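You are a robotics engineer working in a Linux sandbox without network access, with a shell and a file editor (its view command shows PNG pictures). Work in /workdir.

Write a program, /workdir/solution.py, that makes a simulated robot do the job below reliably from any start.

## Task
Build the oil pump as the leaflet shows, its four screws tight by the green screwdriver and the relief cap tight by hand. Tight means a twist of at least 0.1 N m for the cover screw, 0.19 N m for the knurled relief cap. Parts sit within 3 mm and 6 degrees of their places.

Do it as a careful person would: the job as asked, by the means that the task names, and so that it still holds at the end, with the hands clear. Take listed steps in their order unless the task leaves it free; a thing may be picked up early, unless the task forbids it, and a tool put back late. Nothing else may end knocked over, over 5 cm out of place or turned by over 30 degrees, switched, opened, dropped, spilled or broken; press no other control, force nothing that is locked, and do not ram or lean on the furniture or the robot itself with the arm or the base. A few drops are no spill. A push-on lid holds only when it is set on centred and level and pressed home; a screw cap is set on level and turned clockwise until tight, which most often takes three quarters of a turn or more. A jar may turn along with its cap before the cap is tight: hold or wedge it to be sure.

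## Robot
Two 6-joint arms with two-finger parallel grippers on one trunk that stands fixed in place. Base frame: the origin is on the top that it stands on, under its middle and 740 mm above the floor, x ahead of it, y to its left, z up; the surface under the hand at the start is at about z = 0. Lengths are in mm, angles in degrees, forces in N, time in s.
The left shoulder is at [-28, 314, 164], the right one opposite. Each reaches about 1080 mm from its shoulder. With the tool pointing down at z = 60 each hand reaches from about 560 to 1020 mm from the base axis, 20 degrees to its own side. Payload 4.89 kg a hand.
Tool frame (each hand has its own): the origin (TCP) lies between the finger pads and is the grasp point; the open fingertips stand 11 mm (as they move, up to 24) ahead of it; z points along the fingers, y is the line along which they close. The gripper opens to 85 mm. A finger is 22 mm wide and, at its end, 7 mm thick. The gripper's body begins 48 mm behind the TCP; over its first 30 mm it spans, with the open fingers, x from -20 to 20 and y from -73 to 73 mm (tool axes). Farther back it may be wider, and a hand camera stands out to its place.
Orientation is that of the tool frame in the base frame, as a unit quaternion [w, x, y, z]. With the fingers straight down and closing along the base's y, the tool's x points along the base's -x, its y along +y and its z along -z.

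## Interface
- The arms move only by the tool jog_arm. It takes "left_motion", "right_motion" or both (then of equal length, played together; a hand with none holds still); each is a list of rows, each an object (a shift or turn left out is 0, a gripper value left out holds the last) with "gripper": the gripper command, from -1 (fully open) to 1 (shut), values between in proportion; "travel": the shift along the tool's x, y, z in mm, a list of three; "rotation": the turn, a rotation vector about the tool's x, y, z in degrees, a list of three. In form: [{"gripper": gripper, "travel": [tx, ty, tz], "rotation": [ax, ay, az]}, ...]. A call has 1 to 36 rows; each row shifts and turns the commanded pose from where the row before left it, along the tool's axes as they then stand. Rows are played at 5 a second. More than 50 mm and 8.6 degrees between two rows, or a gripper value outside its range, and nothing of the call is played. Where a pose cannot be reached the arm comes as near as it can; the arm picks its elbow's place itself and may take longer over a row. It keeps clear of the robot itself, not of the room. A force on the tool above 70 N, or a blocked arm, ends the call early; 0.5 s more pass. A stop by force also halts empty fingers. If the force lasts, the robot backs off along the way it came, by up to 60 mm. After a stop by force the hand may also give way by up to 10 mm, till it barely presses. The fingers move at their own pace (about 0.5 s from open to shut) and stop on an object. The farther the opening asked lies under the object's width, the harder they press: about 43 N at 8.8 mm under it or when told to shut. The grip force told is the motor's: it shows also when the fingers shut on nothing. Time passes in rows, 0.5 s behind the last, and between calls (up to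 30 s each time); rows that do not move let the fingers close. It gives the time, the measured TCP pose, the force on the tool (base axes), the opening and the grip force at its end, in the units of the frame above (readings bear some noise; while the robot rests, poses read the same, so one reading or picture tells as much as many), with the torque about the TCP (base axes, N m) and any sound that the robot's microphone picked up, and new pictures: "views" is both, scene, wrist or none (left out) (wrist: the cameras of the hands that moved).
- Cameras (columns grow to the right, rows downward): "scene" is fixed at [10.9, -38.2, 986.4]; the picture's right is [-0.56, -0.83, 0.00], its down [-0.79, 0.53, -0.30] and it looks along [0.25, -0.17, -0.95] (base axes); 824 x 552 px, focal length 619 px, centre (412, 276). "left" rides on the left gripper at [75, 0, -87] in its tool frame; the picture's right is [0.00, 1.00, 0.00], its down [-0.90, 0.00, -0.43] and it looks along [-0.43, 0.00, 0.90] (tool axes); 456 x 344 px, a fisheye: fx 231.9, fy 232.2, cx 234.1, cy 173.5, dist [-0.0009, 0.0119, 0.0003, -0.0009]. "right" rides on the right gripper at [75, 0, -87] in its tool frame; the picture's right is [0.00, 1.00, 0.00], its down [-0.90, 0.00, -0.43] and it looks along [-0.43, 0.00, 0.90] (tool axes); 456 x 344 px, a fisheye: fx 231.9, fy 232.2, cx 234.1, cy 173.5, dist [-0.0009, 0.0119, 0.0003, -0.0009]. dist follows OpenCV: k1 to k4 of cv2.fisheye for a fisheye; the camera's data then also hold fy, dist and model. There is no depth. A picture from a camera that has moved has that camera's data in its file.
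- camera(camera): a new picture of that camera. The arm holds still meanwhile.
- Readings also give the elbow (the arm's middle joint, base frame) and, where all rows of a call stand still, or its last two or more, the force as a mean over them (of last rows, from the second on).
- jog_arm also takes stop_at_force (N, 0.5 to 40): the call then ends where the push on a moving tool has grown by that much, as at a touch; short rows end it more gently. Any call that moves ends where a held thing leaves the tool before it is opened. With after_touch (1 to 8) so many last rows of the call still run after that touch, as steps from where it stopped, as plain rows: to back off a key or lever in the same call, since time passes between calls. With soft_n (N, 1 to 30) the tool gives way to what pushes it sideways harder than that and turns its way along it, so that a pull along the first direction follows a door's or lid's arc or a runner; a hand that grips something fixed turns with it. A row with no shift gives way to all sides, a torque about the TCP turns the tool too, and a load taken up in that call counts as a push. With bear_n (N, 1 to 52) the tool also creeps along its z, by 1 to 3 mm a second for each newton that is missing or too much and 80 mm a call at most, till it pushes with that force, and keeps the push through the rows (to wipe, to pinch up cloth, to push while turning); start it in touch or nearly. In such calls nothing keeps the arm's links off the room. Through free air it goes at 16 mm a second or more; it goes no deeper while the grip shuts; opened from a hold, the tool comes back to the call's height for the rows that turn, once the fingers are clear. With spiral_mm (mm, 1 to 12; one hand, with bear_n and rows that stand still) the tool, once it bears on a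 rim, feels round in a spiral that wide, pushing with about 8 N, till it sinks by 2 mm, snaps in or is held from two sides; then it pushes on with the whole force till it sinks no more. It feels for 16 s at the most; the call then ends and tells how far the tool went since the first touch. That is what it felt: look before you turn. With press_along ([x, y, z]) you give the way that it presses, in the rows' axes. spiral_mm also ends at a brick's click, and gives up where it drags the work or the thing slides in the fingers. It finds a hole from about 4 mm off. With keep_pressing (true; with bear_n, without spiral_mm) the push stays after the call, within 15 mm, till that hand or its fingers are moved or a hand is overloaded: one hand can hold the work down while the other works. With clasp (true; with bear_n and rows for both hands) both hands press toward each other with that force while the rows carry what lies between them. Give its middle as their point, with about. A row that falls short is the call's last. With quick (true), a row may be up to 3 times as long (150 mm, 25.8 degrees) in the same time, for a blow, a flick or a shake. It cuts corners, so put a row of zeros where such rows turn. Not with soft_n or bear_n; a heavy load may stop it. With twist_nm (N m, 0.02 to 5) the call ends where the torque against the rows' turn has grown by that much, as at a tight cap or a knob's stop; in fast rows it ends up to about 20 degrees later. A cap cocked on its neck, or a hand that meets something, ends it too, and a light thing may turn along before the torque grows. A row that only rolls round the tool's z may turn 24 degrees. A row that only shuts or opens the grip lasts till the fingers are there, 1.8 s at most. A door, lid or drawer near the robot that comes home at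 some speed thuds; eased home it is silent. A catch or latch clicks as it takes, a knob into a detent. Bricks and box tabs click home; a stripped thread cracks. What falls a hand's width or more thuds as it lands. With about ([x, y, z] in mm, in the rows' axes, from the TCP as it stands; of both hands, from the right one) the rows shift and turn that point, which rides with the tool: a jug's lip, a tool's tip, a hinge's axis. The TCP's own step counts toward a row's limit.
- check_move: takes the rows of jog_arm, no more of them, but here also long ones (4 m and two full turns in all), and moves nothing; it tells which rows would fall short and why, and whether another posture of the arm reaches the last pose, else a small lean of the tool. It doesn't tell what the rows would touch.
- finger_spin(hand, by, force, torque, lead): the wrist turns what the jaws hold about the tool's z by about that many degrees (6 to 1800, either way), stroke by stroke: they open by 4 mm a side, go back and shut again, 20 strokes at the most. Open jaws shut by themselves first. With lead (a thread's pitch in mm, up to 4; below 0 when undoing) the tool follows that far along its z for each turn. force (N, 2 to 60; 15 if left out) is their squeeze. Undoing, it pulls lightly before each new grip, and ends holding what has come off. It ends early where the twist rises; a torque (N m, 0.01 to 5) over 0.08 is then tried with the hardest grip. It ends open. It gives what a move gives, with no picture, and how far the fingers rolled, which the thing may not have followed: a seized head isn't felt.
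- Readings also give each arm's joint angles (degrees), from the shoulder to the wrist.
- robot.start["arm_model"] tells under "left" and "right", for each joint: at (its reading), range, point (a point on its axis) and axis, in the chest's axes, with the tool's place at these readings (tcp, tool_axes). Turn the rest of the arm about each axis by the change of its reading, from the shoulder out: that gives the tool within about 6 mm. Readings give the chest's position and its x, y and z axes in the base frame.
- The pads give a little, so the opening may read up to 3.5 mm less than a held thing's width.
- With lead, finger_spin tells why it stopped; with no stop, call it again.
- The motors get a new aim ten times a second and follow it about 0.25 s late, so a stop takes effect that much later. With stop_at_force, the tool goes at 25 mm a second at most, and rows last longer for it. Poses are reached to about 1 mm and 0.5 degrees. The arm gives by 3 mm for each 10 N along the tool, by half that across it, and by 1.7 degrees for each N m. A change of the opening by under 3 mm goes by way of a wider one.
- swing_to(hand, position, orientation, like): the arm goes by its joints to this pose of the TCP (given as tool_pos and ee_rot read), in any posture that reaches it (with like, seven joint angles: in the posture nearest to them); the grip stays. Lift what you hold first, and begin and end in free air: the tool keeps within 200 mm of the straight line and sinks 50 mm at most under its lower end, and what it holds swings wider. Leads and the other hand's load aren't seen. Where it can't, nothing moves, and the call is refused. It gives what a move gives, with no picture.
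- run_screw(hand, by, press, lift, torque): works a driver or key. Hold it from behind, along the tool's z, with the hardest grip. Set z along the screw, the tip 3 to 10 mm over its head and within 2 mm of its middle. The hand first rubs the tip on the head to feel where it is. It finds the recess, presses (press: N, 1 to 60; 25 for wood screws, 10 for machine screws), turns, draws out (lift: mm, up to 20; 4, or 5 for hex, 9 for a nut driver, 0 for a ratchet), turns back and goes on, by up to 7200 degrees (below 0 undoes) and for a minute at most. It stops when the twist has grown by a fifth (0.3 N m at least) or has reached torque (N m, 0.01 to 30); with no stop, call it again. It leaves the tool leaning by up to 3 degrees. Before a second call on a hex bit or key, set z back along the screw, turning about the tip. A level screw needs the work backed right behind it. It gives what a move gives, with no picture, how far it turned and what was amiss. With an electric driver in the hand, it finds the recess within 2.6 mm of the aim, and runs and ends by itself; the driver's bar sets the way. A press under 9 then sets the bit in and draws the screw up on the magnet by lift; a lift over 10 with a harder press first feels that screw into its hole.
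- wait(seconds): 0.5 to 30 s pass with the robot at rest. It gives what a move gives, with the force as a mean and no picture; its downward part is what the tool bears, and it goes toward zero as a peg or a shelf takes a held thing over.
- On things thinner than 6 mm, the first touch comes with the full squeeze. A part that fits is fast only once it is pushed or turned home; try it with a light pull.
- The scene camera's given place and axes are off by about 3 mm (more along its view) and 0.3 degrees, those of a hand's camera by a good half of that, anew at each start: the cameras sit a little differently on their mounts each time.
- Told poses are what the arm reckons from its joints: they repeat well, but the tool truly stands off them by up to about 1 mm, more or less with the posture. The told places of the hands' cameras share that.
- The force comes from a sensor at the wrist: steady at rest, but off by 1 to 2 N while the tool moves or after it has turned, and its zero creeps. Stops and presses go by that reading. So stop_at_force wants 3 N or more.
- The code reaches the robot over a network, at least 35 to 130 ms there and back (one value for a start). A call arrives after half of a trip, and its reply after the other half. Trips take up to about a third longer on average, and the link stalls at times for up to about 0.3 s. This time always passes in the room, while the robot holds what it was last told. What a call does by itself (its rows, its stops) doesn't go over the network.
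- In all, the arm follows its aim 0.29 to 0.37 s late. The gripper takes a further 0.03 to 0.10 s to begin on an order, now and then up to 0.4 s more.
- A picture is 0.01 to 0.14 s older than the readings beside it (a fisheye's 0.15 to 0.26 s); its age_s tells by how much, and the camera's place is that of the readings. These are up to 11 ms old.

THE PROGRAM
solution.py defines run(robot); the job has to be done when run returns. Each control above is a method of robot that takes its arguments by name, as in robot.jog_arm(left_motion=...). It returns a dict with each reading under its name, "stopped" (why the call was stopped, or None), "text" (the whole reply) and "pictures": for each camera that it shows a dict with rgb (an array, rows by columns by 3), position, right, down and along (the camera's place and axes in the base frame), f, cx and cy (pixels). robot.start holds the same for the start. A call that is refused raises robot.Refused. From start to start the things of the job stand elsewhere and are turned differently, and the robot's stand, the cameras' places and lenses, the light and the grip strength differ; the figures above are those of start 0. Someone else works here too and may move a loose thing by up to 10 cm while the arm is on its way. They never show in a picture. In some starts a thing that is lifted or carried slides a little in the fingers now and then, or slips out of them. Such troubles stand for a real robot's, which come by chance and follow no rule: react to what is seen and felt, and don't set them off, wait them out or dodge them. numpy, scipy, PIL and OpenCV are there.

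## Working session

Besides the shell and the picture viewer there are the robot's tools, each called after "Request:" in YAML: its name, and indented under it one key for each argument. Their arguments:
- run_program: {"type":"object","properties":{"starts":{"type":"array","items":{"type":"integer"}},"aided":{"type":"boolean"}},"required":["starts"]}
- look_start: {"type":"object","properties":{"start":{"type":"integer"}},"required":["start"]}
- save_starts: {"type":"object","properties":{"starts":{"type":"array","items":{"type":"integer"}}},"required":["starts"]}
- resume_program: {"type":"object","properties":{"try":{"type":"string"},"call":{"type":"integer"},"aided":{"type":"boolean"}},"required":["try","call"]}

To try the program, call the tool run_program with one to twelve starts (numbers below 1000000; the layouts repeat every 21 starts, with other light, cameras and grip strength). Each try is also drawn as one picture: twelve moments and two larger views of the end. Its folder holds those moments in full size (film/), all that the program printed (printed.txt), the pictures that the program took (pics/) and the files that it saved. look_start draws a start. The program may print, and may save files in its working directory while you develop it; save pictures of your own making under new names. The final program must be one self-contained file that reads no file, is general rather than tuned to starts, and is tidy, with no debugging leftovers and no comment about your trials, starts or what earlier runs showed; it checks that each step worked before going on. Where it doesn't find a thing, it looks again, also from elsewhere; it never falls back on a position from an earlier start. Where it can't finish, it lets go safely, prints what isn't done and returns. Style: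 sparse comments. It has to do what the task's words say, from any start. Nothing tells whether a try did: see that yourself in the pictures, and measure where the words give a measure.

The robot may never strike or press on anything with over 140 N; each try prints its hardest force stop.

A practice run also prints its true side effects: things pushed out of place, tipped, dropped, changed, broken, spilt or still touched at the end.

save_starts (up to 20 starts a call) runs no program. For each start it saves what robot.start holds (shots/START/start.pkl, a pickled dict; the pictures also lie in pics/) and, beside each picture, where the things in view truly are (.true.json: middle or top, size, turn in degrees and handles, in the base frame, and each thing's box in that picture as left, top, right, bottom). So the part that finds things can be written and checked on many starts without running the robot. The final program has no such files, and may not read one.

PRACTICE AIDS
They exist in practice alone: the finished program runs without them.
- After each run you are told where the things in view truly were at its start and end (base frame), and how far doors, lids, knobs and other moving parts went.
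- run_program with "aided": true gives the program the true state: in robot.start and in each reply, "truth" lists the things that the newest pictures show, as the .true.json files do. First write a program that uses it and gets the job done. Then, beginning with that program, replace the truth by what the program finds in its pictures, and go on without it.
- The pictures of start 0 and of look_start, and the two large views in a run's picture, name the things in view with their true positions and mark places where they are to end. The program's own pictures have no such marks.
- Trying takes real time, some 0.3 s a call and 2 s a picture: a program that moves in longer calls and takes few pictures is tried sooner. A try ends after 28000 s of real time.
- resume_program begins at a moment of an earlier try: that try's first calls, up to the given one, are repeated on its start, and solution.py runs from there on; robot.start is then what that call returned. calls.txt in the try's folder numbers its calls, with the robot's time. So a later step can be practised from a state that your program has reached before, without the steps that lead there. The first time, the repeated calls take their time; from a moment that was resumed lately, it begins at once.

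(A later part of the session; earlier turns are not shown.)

View /workdir/runs/002_start1/pics/000_scene.png

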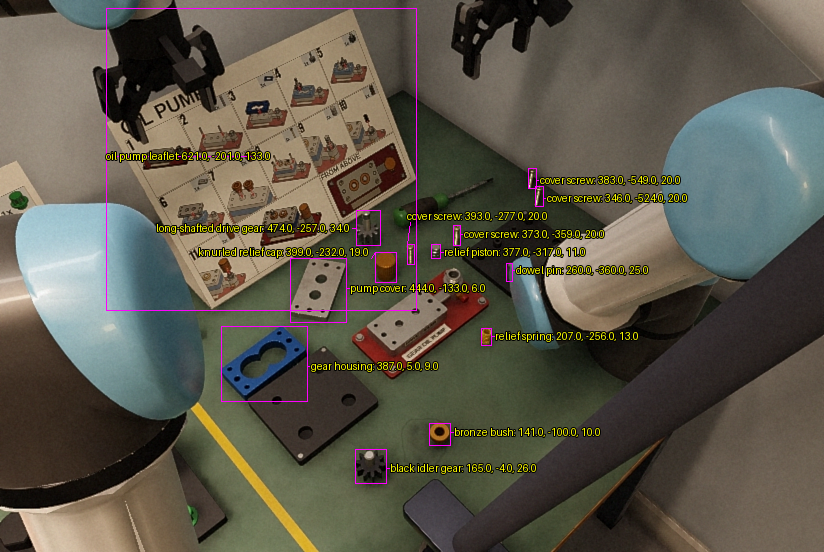

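View /workdir/shots/0/pics/000_scene.png

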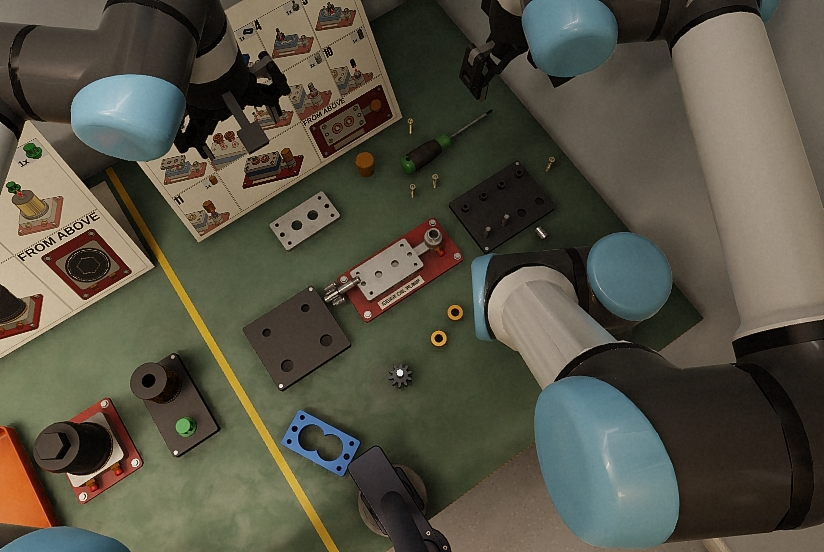

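```bash
cd /workdir; cat > /tmp/tab.py <<'E'
import json,pickle,collections
rows=collections.defaultdict(list)
for s in range(20):
    th={}
    for c in ['scene','left','right']:
        d=json.load(open(f'shots/{s}/pics/000_{c}.true.json'))
        for k in d:
            if k not in('time_s','things'): print(k,d[k])
        for t in d['things']:
            th[(t['name'],tuple(t['centre']))]=t
    for (n,c),t in th.items():
        rows[n].append((s,c,t['yaw'],t['tilt'],t['size'],{k:v for k,v in t.items() if k not in('name','centre','size','yaw','tilt','foot_top_z','box')}))
    d=pickle.load(open(f'shots/{s}/start.pkl','rb'))
    p=d['pictures']['scene']
    print(s,d['left_tool_pos'],d['right_tool_pos'],p['position'],p['along'],p['f'],p['rgb'].shape, d['pictures']['left']['f'],d['pictures']['left']['rgb'].shape,d['chest position'])
for n in rows:
    print(n)
    for r in rows[n]: print('  ',r)
E
python3 /tmp/tab.py
```

```text
0 [465.3, -93.4, 313.1] [360.3, -430.3, 285.4] [ 10.9 -38.2 986.4] [ 0.2514 -0.17   -0.9528] 618.9 (552, 824, 3) 231.9 (344, 456, 3) [-0.1, -0.0, 163.9]
1 [560.0, -40.2, 311.9] [376.8, -415.8, 321.7] [-154.1  218.   851.2] [ 0.4745 -0.4304 -0.7679] 706.7 (552, 824, 3) 231.9 (344, 456, 3) [0.0, -0.0, 164.1]
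2 [388.3, -4.2, 349.4] [204.3, -799.2, 263.3] [-101.2  -45.5  856.4] [ 0.4789 -0.3699 -0.7961] 420.7 (552, 824, 3) 231.9 (344, 456, 3) [-0.1, 0.0, 163.9]
3 [474.8, -3.6, 298.4] [354.2, -434.9, 354.4] [ 59.9 312.9 860. ] [ 0.1647 -0.6055 -0.7786] 648.2 (552, 824, 3) 231.9 (344, 456, 3) [-0.1, 0.1, 163.9]
4 [560.7, -17.0, 333.1] [346.9, -516.8, 287.5] [-117.2  -57.2  852.7] [ 0.3378 -0.4514 -0.8259] 325.6 (552, 824, 3) 231.9 (344, 456, 3) [0.0, -0.1, 164.0]
5 [385.6, -52.0, 333.8] [205.7, -787.5, 318.1] [-113.1  -64.4  864.1] [ 0.4015 -0.5495 -0.7327] 313.3 (552, 824, 3) 231.9 (344, 456, 3) [-0.1, 0.2, 164.0]
6 [381.0, -75.6, 343.0] [307.2, -469.9, 354.9] [  60.6 -356.9  941.1] [ 0.2637  0.2647 -0.9276] 758.3 (552, 824, 3) 231.9 (344, 456, 3) [-0.1, 0.1, 164.2]
7 [473.0, -41.0, 275.2] [348.9, -439.5, 256.6] [  30.8   19.4 1031.1] [ 0.2608 -0.2425 -0.9344] 758.3 (552, 824, 3) 231.9 (344, 456, 3) [0.1, -0.0, 164.1]
8 [386.7, -40.6, 338.9] [205.4, -784.9, 268.9] [-110.4  -45.2  848. ] [ 0.3737 -0.3406 -0.8628] 401.5 (552, 824, 3) 231.9 (344, 456, 3) [0.1, 0.1, 164.1]
9 [387.1, -26.9, 356.4] [314.5, -464.4, 265.3] [ -20.2   -9.8 1073.8] [ 0.2871 -0.1673 -0.9432] 623.1 (552, 824, 3) 231.9 (344, 456, 3) [0.3, -0.0, 163.9]
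10 [473.5, -33.1, 256.3] [352.8, -436.9, 281.0] [  9.9 -16.9 959.1] [ 0.2928 -0.1562 -0.9433] 595.3 (552, 824, 3) 231.9 (344, 456, 3) [0.1, 0.1, 164.0]
11 [388.4, -6.9, 357.5] [308.9, -468.7, 290.1] [  72.5 -258.5 1051.6] [ 0.2566  0.0423 -0.9656] 758.3 (552, 824, 3) 231.9 (344, 456, 3) [-0.1, 0.1, 163.9]
12 [472.6, -45.3, 259.6] [136.0, -656.0, 273.4] [-91.3 -37.9 862.3] [ 0.5813 -0.3203 -0.748 ] 320.7 (552, 824, 3) 231.9 (344, 456, 3) [-0.1, 0.0, 163.8]
13 [560.8, -23.6, 319.0] [335.6, -450.0, 331.8] [ 29.6   7.7 998.2] [ 0.2732 -0.2277 -0.9346] 654.0 (552, 824, 3) 231.9 (344, 456, 3) [0.3, 0.1, 164.0]
14 [466.5, -89.5, 313.7] [205.3, -783.5, 294.4] [-115.   -55.9  853.3] [ 0.3568 -0.4431 -0.8224] 426.7 (552, 824, 3) 231.9 (344, 456, 3) [0.1, 0.1, 163.9]
15 [559.1, -50.1, 317.6] [304.9, -471.2, 259.5] [141.9  -9.4 973.9] [ 0.1732 -0.2205 -0.9599] 674.0 (552, 824, 3) 231.9 (344, 456, 3) [-0.0, 0.1, 164.0]
16 [466.4, -89.0, 330.5] [331.4, -514.4, 301.5] [-23.  119.8 917.3] [ 0.2665 -0.5683 -0.7785] 648.5 (552, 824, 3) 231.9 (344, 456, 3) [-0.0, 0.1, 164.0]
17 [472.0, -50.6, 265.7] [205.4, -787.7, 314.7] [-105.9  -46.7  852.8] [ 0.4273 -0.3683 -0.8257] 417.3 (552, 824, 3) 231.9 (344, 456, 3) [-0.1, -0.1, 163.8]
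18 [474.6, -13.0, 267.9] [172.1, -685.9, 261.6] [-95.9 -36.4 855.6] [ 0.5185 -0.2939 -0.803 ] 322.1 (552, 824, 3) 231.9 (344, 456, 3) [-0.0, 0.0, 163.9]
19 [559.8, -32.9, 335.1] [388.5, -405.2, 269.7] [ -31.7  101.7 1347.9] [ 0.2327 -0.167  -0.9581] 683.7 (552, 824, 3) 231.9 (344, 456, 3) [0.0, -0.2, 164.2]
dowel pin
   (0, (260.0, -360.0, 25.0), -90.0, 0, [8.0, 8.0, 41.0], {})
   (0, (260.0, -398.0, 25.0), -90.0, 0, [8.0, 8.0, 41.0], {})
   (1, (260.0, -360.0, 25.0), -90.0, 0, [8.0, 8.0, 41.0], {})
   (1, (260.0, -398.0, 25.0), -90.0, 0, [8.0, 8.0, 41.0], {})
   (2, (260.0, -660.0, 25.0), -90.0, 0, [8.0, 8.0, 41.0], {})
   (2, (260.0, -698.0, 25.0), -90.0, 0, [8.0, 8.0, 41.0], {})
   (3, (260.0, -360.0, 25.0), -90.0, 0, [8.0, 8.0, 41.0], {})
   (3, (260.0, -398.0, 25.0), -90.0, 0, [8.0, 8.0, 41.0], {})
   (4, (260.0, -660.0, 25.0), -90.0, 0, [8.0, 8.0, 41.0], {})
   (4, (260.0, -698.0, 25.0), -90.0, 0, [8.0, 8.0, 41.0], {})
   (5, (260.0, -660.0, 25.0), -90.0, 0, [8.0, 8.0, 41.0], {})
   (5, (260.0, -698.0, 25.0), -90.0, 0, [8.0, 8.0, 41.0], {})
   (6, (260.0, -360.0, 25.0), -90.0, 0, [8.0, 8.0, 41.0], {})
   (6, (260.0, -398.0, 25.0), -90.0, 0, [8.0, 8.0, 41.0], {})
   (7, (260.0, -360.0, 25.0), -90.0, 0, [8.0, 8.0, 41.0], {})
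   (7, (260.0, -398.0, 25.0), -90.0, 0, [8.0, 8.0, 41.0], {})
   (8, (260.0, -760.0, 25.0), -90.0, 0, [8.0, 8.0, 41.0], {})
   (8, (260.0, -798.0, 25.0), -90.0, 0, [8.0, 8.0, 41.0], {})
   (9, (260.0, -360.0, 25.0), -90.0, 0, [8.0, 8.0, 41.0], {})
   (9, (260.0, -398.0, 25.0), -90.0, 0, [8.0, 8.0, 41.0], {})
   (10, (260.0, -360.0, 25.0), -90.0, 0, [8.0, 8.0, 41.0], {})
   (10, (260.0, -398.0, 25.0), -90.0, 0, [8.0, 8.0, 41.0], {})
   (11, (260.0, -360.0, 25.0), -90.0, 0, [8.0, 8.0, 41.0], {})
   (11, (260.0, -398.0, 25.0), -90.0, 0, [8.0, 8.0, 41.0], {})
   (12, (260.0, -560.0, 25.0), -90.0, 0, [8.0, 8.0, 41.0], {})
   (12, (260.0, -598.0, 25.0), -90.0, 0, [8.0, 8.0, 41.0], {})
   (13, (260.0, -360.0, 25.0), -90.0, 0, [8.0, 8.0, 41.0], {})
   (13, (260.0, -398.0, 25.0), -90.0, 0, [8.0, 8.0, 41.0], {})
   (14, (210.0, -760.0, 25.0), -90.0, 0, [8.0, 8.0, 41.0], {})
   (14, (210.0, -798.0, 25.0), -90.0, 0, [8.0, 8.0, 41.0], {})
   (15, (260.0, -360.0, 25.0), -90.0, 0, [8.0, 8.0, 41.0], {})
   (15, (260.0, -398.0, 25.0), -90.0, 0, [8.0, 8.0, 41.0], {})
   (16, (210.0, -660.0, 25.0), -90.0, 0, [8.0, 8.0, 41.0], {})
   (16, (210.0, -698.0, 25.0), -90.0, 0, [8.0, 8.0, 41.0], {})
   (17, (260.0, -660.0, 25.0), -90.0, 0, [8.0, 8.0, 41.0], {})
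   (17, (260.0, -698.0, 25.0), -90.0, 0, [8.0, 8.0, 41.0], {})
   (18, (210.0, -610.0, 25.0), -90.0, 0, [8.0, 8.0, 41.0], {})
   (18, (210.0, -648.0, 25.0), -90.0, 0, [8.0, 8.0, 41.0], {})
   (19, (260.0, -360.0, 25.0), -90.0, 0, [8.0, 8.0, 41.0], {})
   (19, (260.0, -398.0, 25.0), -90.0, 0, [8.0, 8.0, 41.0], {})
gear housing
   (0, (129.0, 46.0, 9.0), 29.0, 0, [108.0, 58.0, 18.0], {})
   (1, (387.0, 5.0, 9.0), -87.0, 0, [108.0, 58.0, 18.0], {})
   (2, (431.0, -281.0, 9.0), 144.0, 0, [108.0, 58.0, 18.0], {})
   (3, (433.0, 22.0, 9.0), -137.0, 0, [108.0, 58.0, 18.0], {})
   (4, (461.0, -354.0, 9.0), -115.0, 0, [108.0, 58.0, 18.0], {})
   (5, (423.0, -317.0, 9.0), -99.0, 0, [108.0, 58.0, 18.0], {})
   (6, (160.0, -187.0, 9.0), -70.0, 0, [108.0, 58.0, 18.0], {})
   (7, (427.0, -74.0, 9.0), 121.0, 0, [108.0, 58.0, 18.0], {})
   (8, (409.0, -406.0, 9.0), 177.0, 0, [108.0, 58.0, 18.0], {})
   (9, (454.0, 86.0, 9.0), -3.0, 0, [108.0, 58.0, 18.0], {})
   (10, (370.0, -274.0, 9.0), 90.0, 0, [108.0, 58.0, 18.0], {})
   (11, (438.0, 58.0, 9.0), -146.0, 0, [108.0, 58.0, 18.0], {})
   (12, (410.0, -135.0, 9.0), 157.0, 0, [108.0, 58.0, 18.0], {})
   (13, (441.0, 117.0, 9.0), -89.0, 0, [108.0, 58.0, 18.0], {})
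   (14, (144.0, -633.0, 9.0), -99.0, 0, [108.0, 58.0, 18.0], {})
   (15, (456.0, 15.0, 9.0), -108.0, 0, [108.0, 58.0, 18.0], {})
   (16, (388.0, -373.0, 9.0), -60.0, 0, [108.0, 58.0, 18.0], {})
   (17, (437.0, -215.0, 9.0), 18.0, 0, [108.0, 58.0, 18.0], {})
   (18, (396.0, -161.0, 9.0), 24.0, 0, [108.0, 58.0, 18.0], {})
   (19, (405.0, -98.0, 9.0), 159.0, 0, [108.0, 58.0, 18.0], {})
long-shafted drive gear
   (0, (312.0, -109.0, 25.0), -15.0, 70, [38.0, 37.0, 67.0], {})
   (1, (474.0, -257.0, 34.0), 18.0, 0, [38.0, 37.0, 67.0], {})
   (2, (137.0, -246.0, 34.0), -102.0, 0, [38.0, 37.0, 67.0], {})
   (3, (99.0, -61.0, 34.0), -126.0, 0, [38.0, 37.0, 67.0], {})
   (4, (372.0, -345.0, 34.0), 34.0, 0, [38.0, 37.0, 67.0], {})
   (5, (506.0, -238.0, 34.0), 155.0, 0, [38.0, 37.0, 67.0], {})
   (6, (312.0, 88.0, 34.0), -150.0, 0, [38.0, 37.0, 67.0], {})
   (7, (171.0, -130.0, 34.0), 129.0, 0, [38.0, 37.0, 67.0], {})
   (8, (524.0, -313.0, 34.0), -26.0, 0, [38.0, 37.0, 67.0], {})
   (9, (109.0, -115.0, 34.0), 61.0, 0, [38.0, 37.0, 67.0], {})
   (10, (418.0, 24.0, 34.0), 105.0, 0, [38.0, 37.0, 67.0], {})
   (11, (454.0, -195.0, 34.0), -97.0, 0, [38.0, 37.0, 67.0], {})
   (12, (239.0, -118.0, 34.0), 131.0, 0, [38.0, 37.0, 67.0], {})
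   (13, (372.0, 69.0, 34.0), 66.0, 0, [38.0, 37.0, 67.0], {})
   (14, (237.0, -274.0, 16.0), -162.0, 108, [38.0, 37.0, 67.0], {})
   (15, (368.0, -268.0, 34.0), 84.0, 0, [38.0, 37.0, 67.0], {})
   (16, (231.0, -408.0, 25.0), -174.0, 69, [38.0, 37.0, 67.0], {})
   (17, (453.0, -543.0, 34.0), -134.0, 0, [38.0, 37.0, 67.0], {})
   (18, (53.0, -260.0, 34.0), 179.0, 0, [38.0, 37.0, 67.0], {})
   (19, (319.0, 84.0, 34.0), -19.0, 0, [38.0, 37.0, 67.0], {})
black idler gear
   (0, (145.0, -109.0, 26.0), -109.0, 0, [38.0, 37.0, 51.0], {})
   (1, (165.0, -4.0, 26.0), -138.0, 0, [38.0, 37.0, 51.0], {})
   (2, (427.0, -543.0, 26.0), 88.0, 0, [38.0, 37.0, 51.0], {})
   (3, (383.0, -271.0, 26.0), -22.0, 0, [38.0, 37.0, 51.0], {})
   (4, (190.0, -522.0, 26.0), 166.0, 0, [38.0, 37.0, 51.0], {})
   (5, (209.0, -403.0, 18.0), 147.0, 90, [38.0, 37.0, 51.0], {})
   (6, (196.0, 38.0, 26.0), -42.0, 0, [38.0, 37.0, 51.0], {})
   (7, (278.0, 115.0, 26.0), 108.0, 0, [38.0, 37.0, 51.0], {})
   (8, (354.0, -661.0, 26.0), 152.0, 0, [38.0, 37.0, 51.0], {})
   (9, (195.0, -247.0, 26.0), 172.0, 0, [38.0, 37.0, 51.0], {})
   (10, (87.0, -66.0, 26.0), -148.0, 0, [38.0, 37.0, 51.0], {})
   (11, (453.0, -276.0, 26.0), -174.0, 0, [38.0, 37.0, 51.0], {})
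   (12, (199.0, -474.0, 17.0), -76.0, 121, [38.0, 37.0, 51.0], {})
   (13, (172.0, -96.0, 26.0), -108.0, 0, [38.0, 37.0, 51.0], {})
   (14, (365.0, -524.0, 26.0), 2.0, 0, [38.0, 37.0, 51.0], {})
   (15, (173.0, 8.0, 26.0), 109.0, 0, [38.0, 37.0, 51.0], {})
   (16, (397.0, -207.0, 26.0), -149.0, 0, [38.0, 37.0, 51.0], {})
   (17, (313.0, -394.0, 22.0), -92.0, 41, [38.0, 37.0, 51.0], {})
   (18, (149.0, -149.0, 26.0), 7.0, 0, [38.0, 37.0, 51.0], {})
   (19, (176.0, 2.0, 17.0), -95.0, 120, [38.0, 37.0, 51.0], {})
pump cover
   (0, (456.0, -123.0, 6.0), 92.0, 0, [108.0, 58.0, 12.0], {})
   (1, (444.0, -133.0, 6.0), -54.0, 0, [108.0, 58.0, 12.0], {})
   (2, (445.0, -426.0, 6.0), 117.0, 0, [108.0, 58.0, 12.0], {})
   (3, (454.0, -153.0, 6.0), -69.0, 0, [108.0, 58.0, 12.0], {})
   (4, (449.0, -526.0, 6.0), -126.0, 0, [108.0, 58.0, 12.0], {})
   (5, (408.0, -444.0, 6.0), 26.0, 0, [108.0, 58.0, 12.0], {})
   (6, (425.0, -106.0, 6.0), -177.0, 0, [108.0, 58.0, 12.0], {})
   (7, (168.0, -262.0, 6.0), 71.0, 0, [108.0, 58.0, 12.0], {})
   (8, (413.0, -544.0, 6.0), -100.0, 0, [108.0, 58.0, 12.0], {})
   (9, (424.0, -36.0, 6.0), 180.0, 0, [108.0, 58.0, 12.0], {})
   (10, (410.0, -121.0, 6.0), -57.0, 0, [108.0, 58.0, 12.0], {})
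   (11, (403.0, -85.0, 6.0), 98.0, 0, [108.0, 58.0, 12.0], {})
   (12, (395.0, -403.0, 6.0), -90.0, 0, [108.0, 58.0, 12.0], {})
   (13, (436.0, -67.0, 6.0), 4.0, 0, [108.0, 58.0, 12.0], {})
   (14, (432.0, -540.0, 6.0), -88.0, 0, [108.0, 58.0, 12.0], {})
   (15, (380.0, -133.0, 6.0), -103.0, 0, [108.0, 58.0, 12.0], {})
   (16, (423.0, -522.0, 6.0), -84.0, 0, [108.0, 58.0, 12.0], {})
   (17, (423.0, -395.0, 6.0), 133.0, 0, [108.0, 58.0, 12.0], {})
   (18, (387.0, -376.0, 6.0), -80.0, 0, [108.0, 58.0, 12.0], {})
   (19, (176.0, -128.0, 6.0), 40.0, 0, [108.0, 58.0, 12.0], {})
bronze bush
   (0, (179.0, -239.0, 10.0), -152.0, 0, [26.0, 26.0, 20.0], {})
   (0, (159.0, -193.0, 10.0), -88.0, 0, [26.0, 26.0, 20.0], {})
   (1, (141.0, -100.0, 10.0), 114.0, 0, [26.0, 26.0, 20.0], {})
   (1, (495.0, 58.0, 10.0), 111.0, 0, [26.0, 26.0, 20.0], {})
   (2, (356.0, -170.0, 10.0), 84.0, 0, [26.0, 26.0, 20.0], {})
   (2, (198.0, -326.0, 10.0), -113.0, 0, [26.0, 26.0, 20.0], {})
   (3, (133.0, -254.0, 10.0), 94.0, 0, [26.0, 26.0, 20.0], {})
   (3, (129.0, -198.0, 10.0), 12.0, 0, [26.0, 26.0, 20.0], {})
   (4, (523.0, -254.0, 10.0), -67.0, 0, [26.0, 26.0, 20.0], {})
   (4, (197.0, -406.0, 10.0), 167.0, 0, [26.0, 26.0, 20.0], {})
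   (5, (420.0, -205.0, 10.0), 47.0, 0, [26.0, 26.0, 20.0], {})
   (5, (174.0, -310.0, 10.0), 136.0, 0, [26.0, 26.0, 20.0], {})
   (6, (449.0, -19.0, 10.0), -159.0, 0, [26.0, 26.0, 20.0], {})
   (6, (243.0, -98.0, 10.0), 56.0, 0, [26.0, 26.0, 20.0], {})
   (7, (503.0, 92.0, 10.0), 106.0, 0, [26.0, 26.0, 20.0], {})
   (7, (396.0, -218.0, 10.0), -160.0, 0, [26.0, 26.0, 20.0], {})
   (8, (446.0, -277.0, 10.0), -31.0, 0, [26.0, 26.0, 20.0], {})
   (8, (134.0, -633.0, 10.0), 148.0, 0, [26.0, 26.0, 20.0], {})
   (9, (303.0, 125.0, 10.0), -123.0, 0, [26.0, 26.0, 20.0], {})
   (9, (207.0, -113.0, 10.0), -38.0, 0, [26.0, 26.0, 20.0], {})
   (10, (312.0, 95.0, 10.0), -82.0, 0, [26.0, 26.0, 20.0], {})
   (10, (221.0, 88.0, 10.0), 29.0, 0, [26.0, 26.0, 20.0], {})
   (11, (328.0, -91.0, 10.0), -180.0, 0, [26.0, 26.0, 20.0], {})
   (11, (194.0, -269.0, 10.0), -109.0, 0, [26.0, 26.0, 20.0], {})
   (12, (313.0, -73.0, 10.0), 61.0, 0, [26.0, 26.0, 20.0], {})
   (12, (127.0, -288.0, 10.0), 150.0, 0, [26.0, 26.0, 20.0], {})
   (13, (368.0, -269.0, 10.0), -10.0, 0, [26.0, 26.0, 20.0], {})
   (13, (424.0, 11.0, 10.0), 16.0, 0, [26.0, 26.0, 20.0], {})
   (14, (342.0, -312.0, 10.0), 40.0, 0, [26.0, 26.0, 20.0], {})
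   (14, (362.0, -593.0, 10.0), 80.0, 0, [26.0, 26.0, 20.0], {})
   (15, (490.0, -216.0, 10.0), 87.0, 0, [26.0, 26.0, 20.0], {})
   (15, (485.0, -110.0, 10.0), 168.0, 0, [26.0, 26.0, 20.0], {})
   (16, (331.0, -200.0, 10.0), 174.0, 0, [26.0, 26.0, 20.0], {})
   (16, (179.0, -550.0, 10.0), -36.0, 0, [26.0, 26.0, 20.0], {})
   (17, (195.0, -234.0, 10.0), 70.0, 0, [26.0, 26.0, 20.0], {})
   (17, (166.0, -390.0, 10.0), -5.0, 0, [26.0, 26.0, 20.0], {})
   (18, (253.0, -145.0, 10.0), 31.0, 0, [26.0, 26.0, 20.0], {})
   (18, (314.0, -360.0, 10.0), -138.0, 0, [26.0, 26.0, 20.0], {})
   (19, (148.0, 43.0, 10.0), 83.0, 0, [26.0, 26.0, 20.0], {})
   (19, (443.0, 8.0, 10.0), 135.0, 0, [26.0, 26.0, 20.0], {})
relief piston
   (0, (213.0, -443.0, 7.0), 92.0, 90, [14.0, 14.0, 22.0], {})
   (1, (377.0, -317.0, 11.0), -133.0, 0, [14.0, 14.0, 22.0], {})
   (2, (209.0, -552.0, 11.0), -73.0, 0, [14.0, 14.0, 22.0], {})
   (3, (341.0, -535.0, 11.0), 71.0, 0, [14.0, 14.0, 22.0], {})
   (4, (387.0, -432.0, 11.0), -110.0, 0, [14.0, 14.0, 22.0], {})
   (5, (101.0, -705.0, 11.0), -68.0, 0, [14.0, 14.0, 22.0], {})
   (6, (108.0, -299.0, 11.0), 25.0, 0, [14.0, 14.0, 22.0], {})
   (7, (386.0, -498.0, 11.0), -90.0, 0, [14.0, 14.0, 22.0], {})
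   (8, (169.0, -824.0, 11.0), -102.0, 0, [14.0, 14.0, 22.0], {})
   (9, (393.0, -390.0, 11.0), -45.0, 0, [14.0, 14.0, 22.0], {})
   (10, (397.0, -403.0, 11.0), 113.0, 0, [14.0, 14.0, 22.0], {})
   (11, (195.0, -376.0, 11.0), 25.0, 0, [14.0, 14.0, 22.0], {})
   (12, (99.0, -733.0, 11.0), -99.0, 0, [14.0, 14.0, 22.0], {})
   (13, (230.0, -290.0, 11.0), -124.0, 0, [14.0, 14.0, 22.0], {})
   (14, (389.0, -637.0, 11.0), -121.0, 0, [14.0, 14.0, 22.0], {})
   (15, (191.0, -116.0, 11.0), 137.0, 0, [14.0, 14.0, 22.0], {})
   (16, (358.0, -530.0, 11.0), -169.0, 0, [14.0, 14.0, 22.0], {})
   (17, (427.0, -596.0, 11.0), -59.0, 0, [14.0, 14.0, 22.0], {})
   (18, (323.0, -640.0, 7.0), -93.0, 90, [14.0, 14.0, 22.0], {})
   (19, (263.0, -542.0, 11.0), 63.0, 0, [14.0, 14.0, 22.0], {})
relief spring
   (0, (169.0, -321.0, 13.0), -52.0, 0, [13.0, 13.0, 26.0], {})
   (1, (207.0, -256.0, 13.0), 159.0, 0, [13.0, 13.0, 26.0], {})
   (2, (247.0, -804.0, 13.0), -24.0, 0, [13.0, 13.0, 26.0], {})
   (3, (197.0, -265.0, 13.0), 131.0, 0, [13.0, 13.0, 26.0], {})
   (4, (259.0, -826.0, 13.0), -129.0, 0, [13.0, 13.0, 26.0], {})
   (5, (135.0, -658.0, 13.0), -114.0, 0, [13.0, 13.0, 26.0], {})
   (6, (486.0, -321.0, 13.0), -173.0, 0, [13.0, 13.0, 26.0], {})
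   (7, (381.0, -367.0, 13.0), 119.0, 0, [13.0, 13.0, 26.0], {})
   (8, (235.0, -608.0, 13.0), -122.0, 0, [13.0, 13.0, 26.0], {})
   (9, (155.0, -179.0, 13.0), -29.0, 0, [13.0, 13.0, 26.0], {})
   (10, (194.0, -269.0, 13.0), 164.0, 0, [13.0, 13.0, 26.0], {})
   (11, (163.0, -179.0, 13.0), -167.0, 0, [13.0, 13.0, 26.0], {})
   (12, (178.0, -628.0, 13.0), 45.0, 0, [13.0, 13.0, 26.0], {})
   (13, (315.0, -332.0, 13.0), 172.0, 0, [13.0, 13.0, 26.0], {})
   (14, (350.0, -637.0, 13.0), -31.0, 0, [13.0, 13.0, 26.0], {})
   (15, (444.0, -263.0, 13.0), 20.0, 0, [13.0, 13.0, 26.0], {})
   (16, (90.0, -770.0, 13.0), -164.0, 0, [13.0, 13.0, 26.0], {})
   (17, (356.0, -493.0, 13.0), -9.0, 0, [13.0, 13.0, 26.0], {})
   (18, (198.0, -772.0, 13.0), 94.0, 0, [13.0, 13.0, 26.0], {})
   (19, (163.0, -258.0, 13.0), -152.0, 0, [13.0, 13.0, 26.0], {})
cover screw
   (0, (394.0, -302.0, 20.0), -45.0, 0, [11.0, 11.0, 40.0], {})
   (0, (388.0, -344.0, 20.0), 72.0, 0, [11.0, 11.0, 40.0], {})
   (0, (500.0, -369.0, 20.0), 130.0, 0, [11.0, 11.0, 40.0], {})
   (0, (303.0, -527.0, 20.0), 136.0, 0, [11.0, 11.0, 40.0], {})
   (1, (373.0, -359.0, 20.0), -39.0, 0, [11.0, 11.0, 40.0], {})
   (1, (383.0, -549.0, 20.0), -56.0, 0, [11.0, 11.0, 40.0], {})
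   (1, (393.0, -277.0, 20.0), 126.0, 0, [11.0, 11.0, 40.0], {})
   (1, (346.0, -524.0, 20.0), -90.0, 0, [11.0, 11.0, 40.0], {})
   (2, (125.0, -539.0, 20.0), -69.0, 0, [11.0, 11.0, 40.0], {})
   (2, (320.0, -698.0, 24.0), -90.0, 0, [11.0, 11.0, 40.0], {})
   (2, (320.0, -736.0, 24.0), -90.0, 0, [11.0, 11.0, 40.0], {})
   (2, (192.0, -766.0, 20.0), -59.0, 0, [11.0, 11.0, 40.0], {})
   (3, (192.0, -221.0, 20.0), 130.0, 0, [11.0, 11.0, 40.0], {})
   (3, (388.0, -345.0, 20.0), 123.0, 0, [11.0, 11.0, 40.0], {})
   (3, (369.0, -409.0, 20.0), -107.0, 0, [11.0, 11.0, 40.0], {})
   (3, (382.0, -472.0, 20.0), 179.0, 0, [11.0, 11.0, 40.0], {})
   (4, (375.0, -628.0, 20.0), -55.0, 0, [11.0, 11.0, 40.0], {})
   (4, (141.0, -709.0, 20.0), 71.0, 0, [11.0, 11.0, 40.0], {})
   (4, (190.0, -696.0, 20.0), 7.0, 0, [11.0, 11.0, 40.0], {})
   (4, (134.0, -791.0, 20.0), 17.0, 0, [11.0, 11.0, 40.0], {})
   (5, (374.0, -635.0, 20.0), -24.0, 0, [11.0, 11.0, 40.0], {})
   (5, (320.0, -698.0, 24.0), -90.0, 0, [11.0, 11.0, 40.0], {})
   (5, (390.0, -703.0, 20.0), 100.0, 0, [11.0, 11.0, 40.0], {})
   (5, (404.0, -845.0, 20.0), 89.0, 0, [11.0, 11.0, 40.0], {})
   (6, (429.0, -212.0, 20.0), 59.0, 0, [11.0, 11.0, 40.0], {})
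   (6, (220.0, -358.0, 20.0), -41.0, 0, [11.0, 11.0, 40.0], {})
   (6, (320.0, -436.0, 24.0), -90.0, 0, [11.0, 11.0, 40.0], {})
   (6, (320.0, -474.0, 24.0), -90.0, 0, [11.0, 11.0, 40.0], {})
   (7, (394.0, -174.0, 20.0), -21.0, 0, [11.0, 11.0, 40.0], {})
   (7, (375.0, -278.0, 20.0), 156.0, 0, [11.0, 11.0, 40.0], {})
   (7, (400.0, -404.0, 20.0), -154.0, 0, [11.0, 11.0, 40.0], {})
   (7, (321.0, -519.0, 20.0), 49.0, 0, [11.0, 11.0, 40.0], {})
   (8, (368.0, -732.0, 20.0), -47.0, 0, [11.0, 11.0, 40.0], {})
   (8, (403.0, -787.0, 20.0), -46.0, 0, [11.0, 11.0, 40.0], {})
   (8, (210.0, -772.0, 20.0), -78.0, 0, [11.0, 11.0, 40.0], {})
   (9, (207.0, -306.0, 20.0), 72.0, 0, [11.0, 11.0, 40.0], {})
   (9, (447.0, -237.0, 20.0), 137.0, 0, [11.0, 11.0, 40.0], {})
   (9, (320.0, -436.0, 24.0), -90.0, 0, [11.0, 11.0, 40.0], {})
   (9, (400.0, -440.0, 20.0), 65.0, 0, [11.0, 11.0, 40.0], {})
   (10, (320.0, -360.0, 24.0), -90.0, 0, [11.0, 11.0, 40.0], {})
   (10, (439.0, -317.0, 20.0), 53.0, 0, [11.0, 11.0, 40.0], {})
   (10, (324.0, -530.0, 20.0), 120.0, 0, [11.0, 11.0, 40.0], {})
   (10, (235.0, -540.0, 20.0), -64.0, 0, [11.0, 11.0, 40.0], {})
   (11, (320.0, -360.0, 24.0), -90.0, 0, [11.0, 11.0, 40.0], {})
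   (11, (320.0, -398.0, 24.0), -90.0, 0, [11.0, 11.0, 40.0], {})
   (11, (199.0, -429.0, 20.0), -113.0, 0, [11.0, 11.0, 40.0], {})
   (11, (461.0, -495.0, 20.0), -98.0, 0, [11.0, 11.0, 40.0], {})
   (12, (192.0, -501.0, 20.0), -120.0, 0, [11.0, 11.0, 40.0], {})
   (12, (450.0, -469.0, 20.0), -155.0, 0, [11.0, 11.0, 40.0], {})
   (12, (452.0, -503.0, 20.0), 34.0, 0, [11.0, 11.0, 40.0], {})
   (12, (418.0, -659.0, 20.0), -19.0, 0, [11.0, 11.0, 40.0], {})
   (13, (374.0, -326.0, 20.0), -151.0, 0, [11.0, 11.0, 40.0], {})
   (13, (392.0, -424.0, 20.0), -98.0, 0, [11.0, 11.0, 40.0], {})
   (13, (345.0, -543.0, 20.0), -33.0, 0, [11.0, 11.0, 40.0], {})
   (13, (383.0, -498.0, 20.0), 144.0, 0, [11.0, 11.0, 40.0], {})
   (14, (386.0, -678.0, 20.0), -154.0, 0, [11.0, 11.0, 40.0], {})
   (14, (305.0, -821.0, 20.0), 131.0, 0, [11.0, 11.0, 40.0], {})
   (14, (444.0, -774.0, 20.0), -140.0, 0, [11.0, 11.0, 40.0], {})
   (14, (140.0, -860.0, 20.0), -43.0, 0, [11.0, 11.0, 40.0], {})
   (15, (320.0, -360.0, 24.0), -90.0, 0, [11.0, 11.0, 40.0], {})
   (15, (374.0, -419.0, 20.0), -64.0, 0, [11.0, 11.0, 40.0], {})
   (15, (375.0, -506.0, 20.0), 87.0, 0, [11.0, 11.0, 40.0], {})
   (15, (405.0, -537.0, 20.0), 70.0, 0, [11.0, 11.0, 40.0], {})
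   (16, (270.0, -660.0, 24.0), -90.0, 0, [11.0, 11.0, 40.0], {})
   (16, (326.0, -505.0, 20.0), 95.0, 0, [11.0, 11.0, 40.0], {})
   (16, (135.0, -681.0, 20.0), -16.0, 0, [11.0, 11.0, 40.0], {})
   (16, (270.0, -774.0, 24.0), -90.0, 0, [11.0, 11.0, 40.0], {})
   (17, (386.0, -791.0, 20.0), -72.0, 0, [11.0, 11.0, 40.0], {})
   (17, (157.0, -815.0, 20.0), -147.0, 0, [11.0, 11.0, 40.0], {})
   (18, (270.0, -610.0, 24.0), -90.0, 0, [11.0, 11.0, 40.0], {})
   (18, (325.0, -698.0, 20.0), 107.0, 0, [11.0, 11.0, 40.0], {})
   (18, (231.0, -781.0, 20.0), -93.0, 0, [11.0, 11.0, 40.0], {})
   (18, (97.0, -731.0, 20.0), 57.0, 0, [11.0, 11.0, 40.0], {})
   (19, (372.0, -287.0, 20.0), 50.0, 0, [11.0, 11.0, 40.0], {})
   (19, (357.0, -353.0, 20.0), -37.0, 0, [11.0, 11.0, 40.0], {})
   (19, (396.0, -475.0, 20.0), -8.0, 0, [11.0, 11.0, 40.0], {})
   (19, (223.0, -521.0, 20.0), -29.0, 0, [11.0, 11.0, 40.0], {})
knurled relief cap
   (0, (482.0, -263.0, 19.0), -134.0, 0, [32.0, 32.0, 38.0], {})
   (1, (399.0, -232.0, 19.0), -23.0, 0, [32.0, 32.0, 38.0], {})
   (2, (357.0, -484.0, 19.0), 115.0, 0, [32.0, 32.0, 38.0], {})
   (3, (450.0, -260.0, 19.0), -111.0, 0, [32.0, 32.0, 38.0], {})
   (4, (232.0, -591.0, 19.0), -33.0, 0, [32.0, 32.0, 38.0], {})
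   (5, (440.0, -563.0, 19.0), 156.0, 0, [32.0, 32.0, 38.0], {})
   (6, (362.0, -173.0, 19.0), -68.0, 0, [32.0, 32.0, 38.0], {})
   (7, (473.0, -256.0, 19.0), -88.0, 0, [32.0, 32.0, 38.0], {})
   (8, (456.0, -636.0, 19.0), 7.0, 0, [32.0, 32.0, 38.0], {})
   (9, (385.0, -147.0, 19.0), 51.0, 0, [32.0, 32.0, 38.0], {})
   (10, (449.0, -227.0, 19.0), 170.0, 0, [32.0, 32.0, 38.0], {})
   (11, (363.0, -210.0, 19.0), -79.0, 0, [32.0, 32.0, 38.0], {})
   (12, (488.0, -358.0, 19.0), -122.0, 0, [32.0, 32.0, 38.0], {})
   (13, (453.0, -248.0, 19.0), -5.0, 0, [32.0, 32.0, 38.0], {})
   (14, (317.0, -686.0, 19.0), -89.0, 0, [32.0, 32.0, 38.0], {})
   (15, (470.0, -164.0, 19.0), 59.0, 0, [32.0, 32.0, 38.0], {})
   (16, (331.0, -582.0, 19.0), 23.0, 0, [32.0, 32.0, 38.0], {})
   (17, (369.0, -576.0, 19.0), -18.0, 0, [32.0, 32.0, 38.0], {})
   (18, (369.0, -500.0, 19.0), 11.0, 0, [32.0, 32.0, 38.0], {})
   (19, (386.0, -237.0, 19.0), 145.0, 0, [32.0, 32.0, 38.0], {})
oil pump leaflet
   (0, (624.0, -162.0, 133.0), -89.0, 0, [420.0, 193.0, 265.0], {})
   (1, (621.0, -201.0, 133.0), -89.0, 0, [420.0, 193.0, 265.0], {})
   (3, (619.0, -174.0, 133.0), -91.0, 0, [420.0, 193.0, 265.0], {})
   (10, (625.0, -203.0, 133.0), -90.0, 0, [420.0, 193.0, 265.0], {})
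   (15, (626.0, -215.0, 133.0), -90.0, 0, [420.0, 193.0, 265.0], {})
filter bowl
   (2, (315.0, 38.0, 78.0), -90.0, 0, [76.0, 76.0, 104.0], {})
   (5, (315.0, 38.0, 78.0), -90.0, 0, [76.0, 76.0, 104.0], {})
   (8, (315.0, -62.0, 78.0), -90.0, 0, [76.0, 76.0, 104.0], {})
   (17, (315.0, 38.0, 78.0), -90.0, 0, [76.0, 76.0, 104.0], {})
cartridge filter leaflet
   (4, (624.0, 38.0, 133.0), -90.0, 0, [420.0, 193.0, 265.0], {})
   (14, (574.0, -62.0, 133.0), -90.0, 0, [420.0, 193.0, 265.0], {})
   (16, (574.0, 38.0, 133.0), -90.0, 0, [420.0, 193.0, 265.0], {})
   (17, (624.0, 38.0, 133.0), -90.0, 0, [420.0, 193.0, 265.0], {})
   (18, (574.0, 88.0, 133.0), -90.0, 0, [420.0, 193.0, 265.0], {})
green cross screwdriver
   (6, (391.0, -443.0, 15.0), -80.0, 0, [204.0, 34.0, 31.0], {'handles': [[381.0, -387.0, 15.0]]})
   (7, (449.0, -412.0, 15.0), -91.0, 0, [204.0, 34.0, 31.0], {'handles': [[450.0, -355.0, 15.0]]})
   (9, (453.0, -389.0, 15.0), -95.0, 0, [204.0, 34.0, 31.0], {'handles': [[458.0, -333.0, 15.0]]})
   (11, (395.0, -433.0, 15.0), -90.0, 0, [204.0, 34.0, 31.0], {'handles': [[394.0, -376.0, 15.0]]})
   (13, (451.0, -428.0, 15.0), -92.0, 0, [204.0, 34.0, 31.0], {'handles': [[453.0, -371.0, 15.0]]})
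   (19, (467.0, -405.0, 15.0), -84.0, 0, [204.0, 34.0, 31.0], {'handles': [[460.0, -349.0, 15.0]]})
new filter element
   (8, (337.0, -198.0, 47.0), -90.0, 0, [54.0, 54.0, 62.0], {})
   (12, (337.0, 3.0, 47.0), -90.0, 0, [54.0, 54.0, 62.0], {})
   (17, (337.0, -97.0, 47.0), -90.0, 0, [54.0, 54.0, 62.0], {})
```

```bash
cd /workdir; mkdir -p v; python3 -c "
from PIL import Image
for k in range(5):
    im=Image.new('RGB',(1648,1104))
    for i in range(4):
        im.paste(Image.open(f'shots/{k*4+i}/pics/000_scene.png'),((i%2)*824,(i//2)*552))
    im.save(f'v/sc{k}.png')
"
```

```text
(no output)
```

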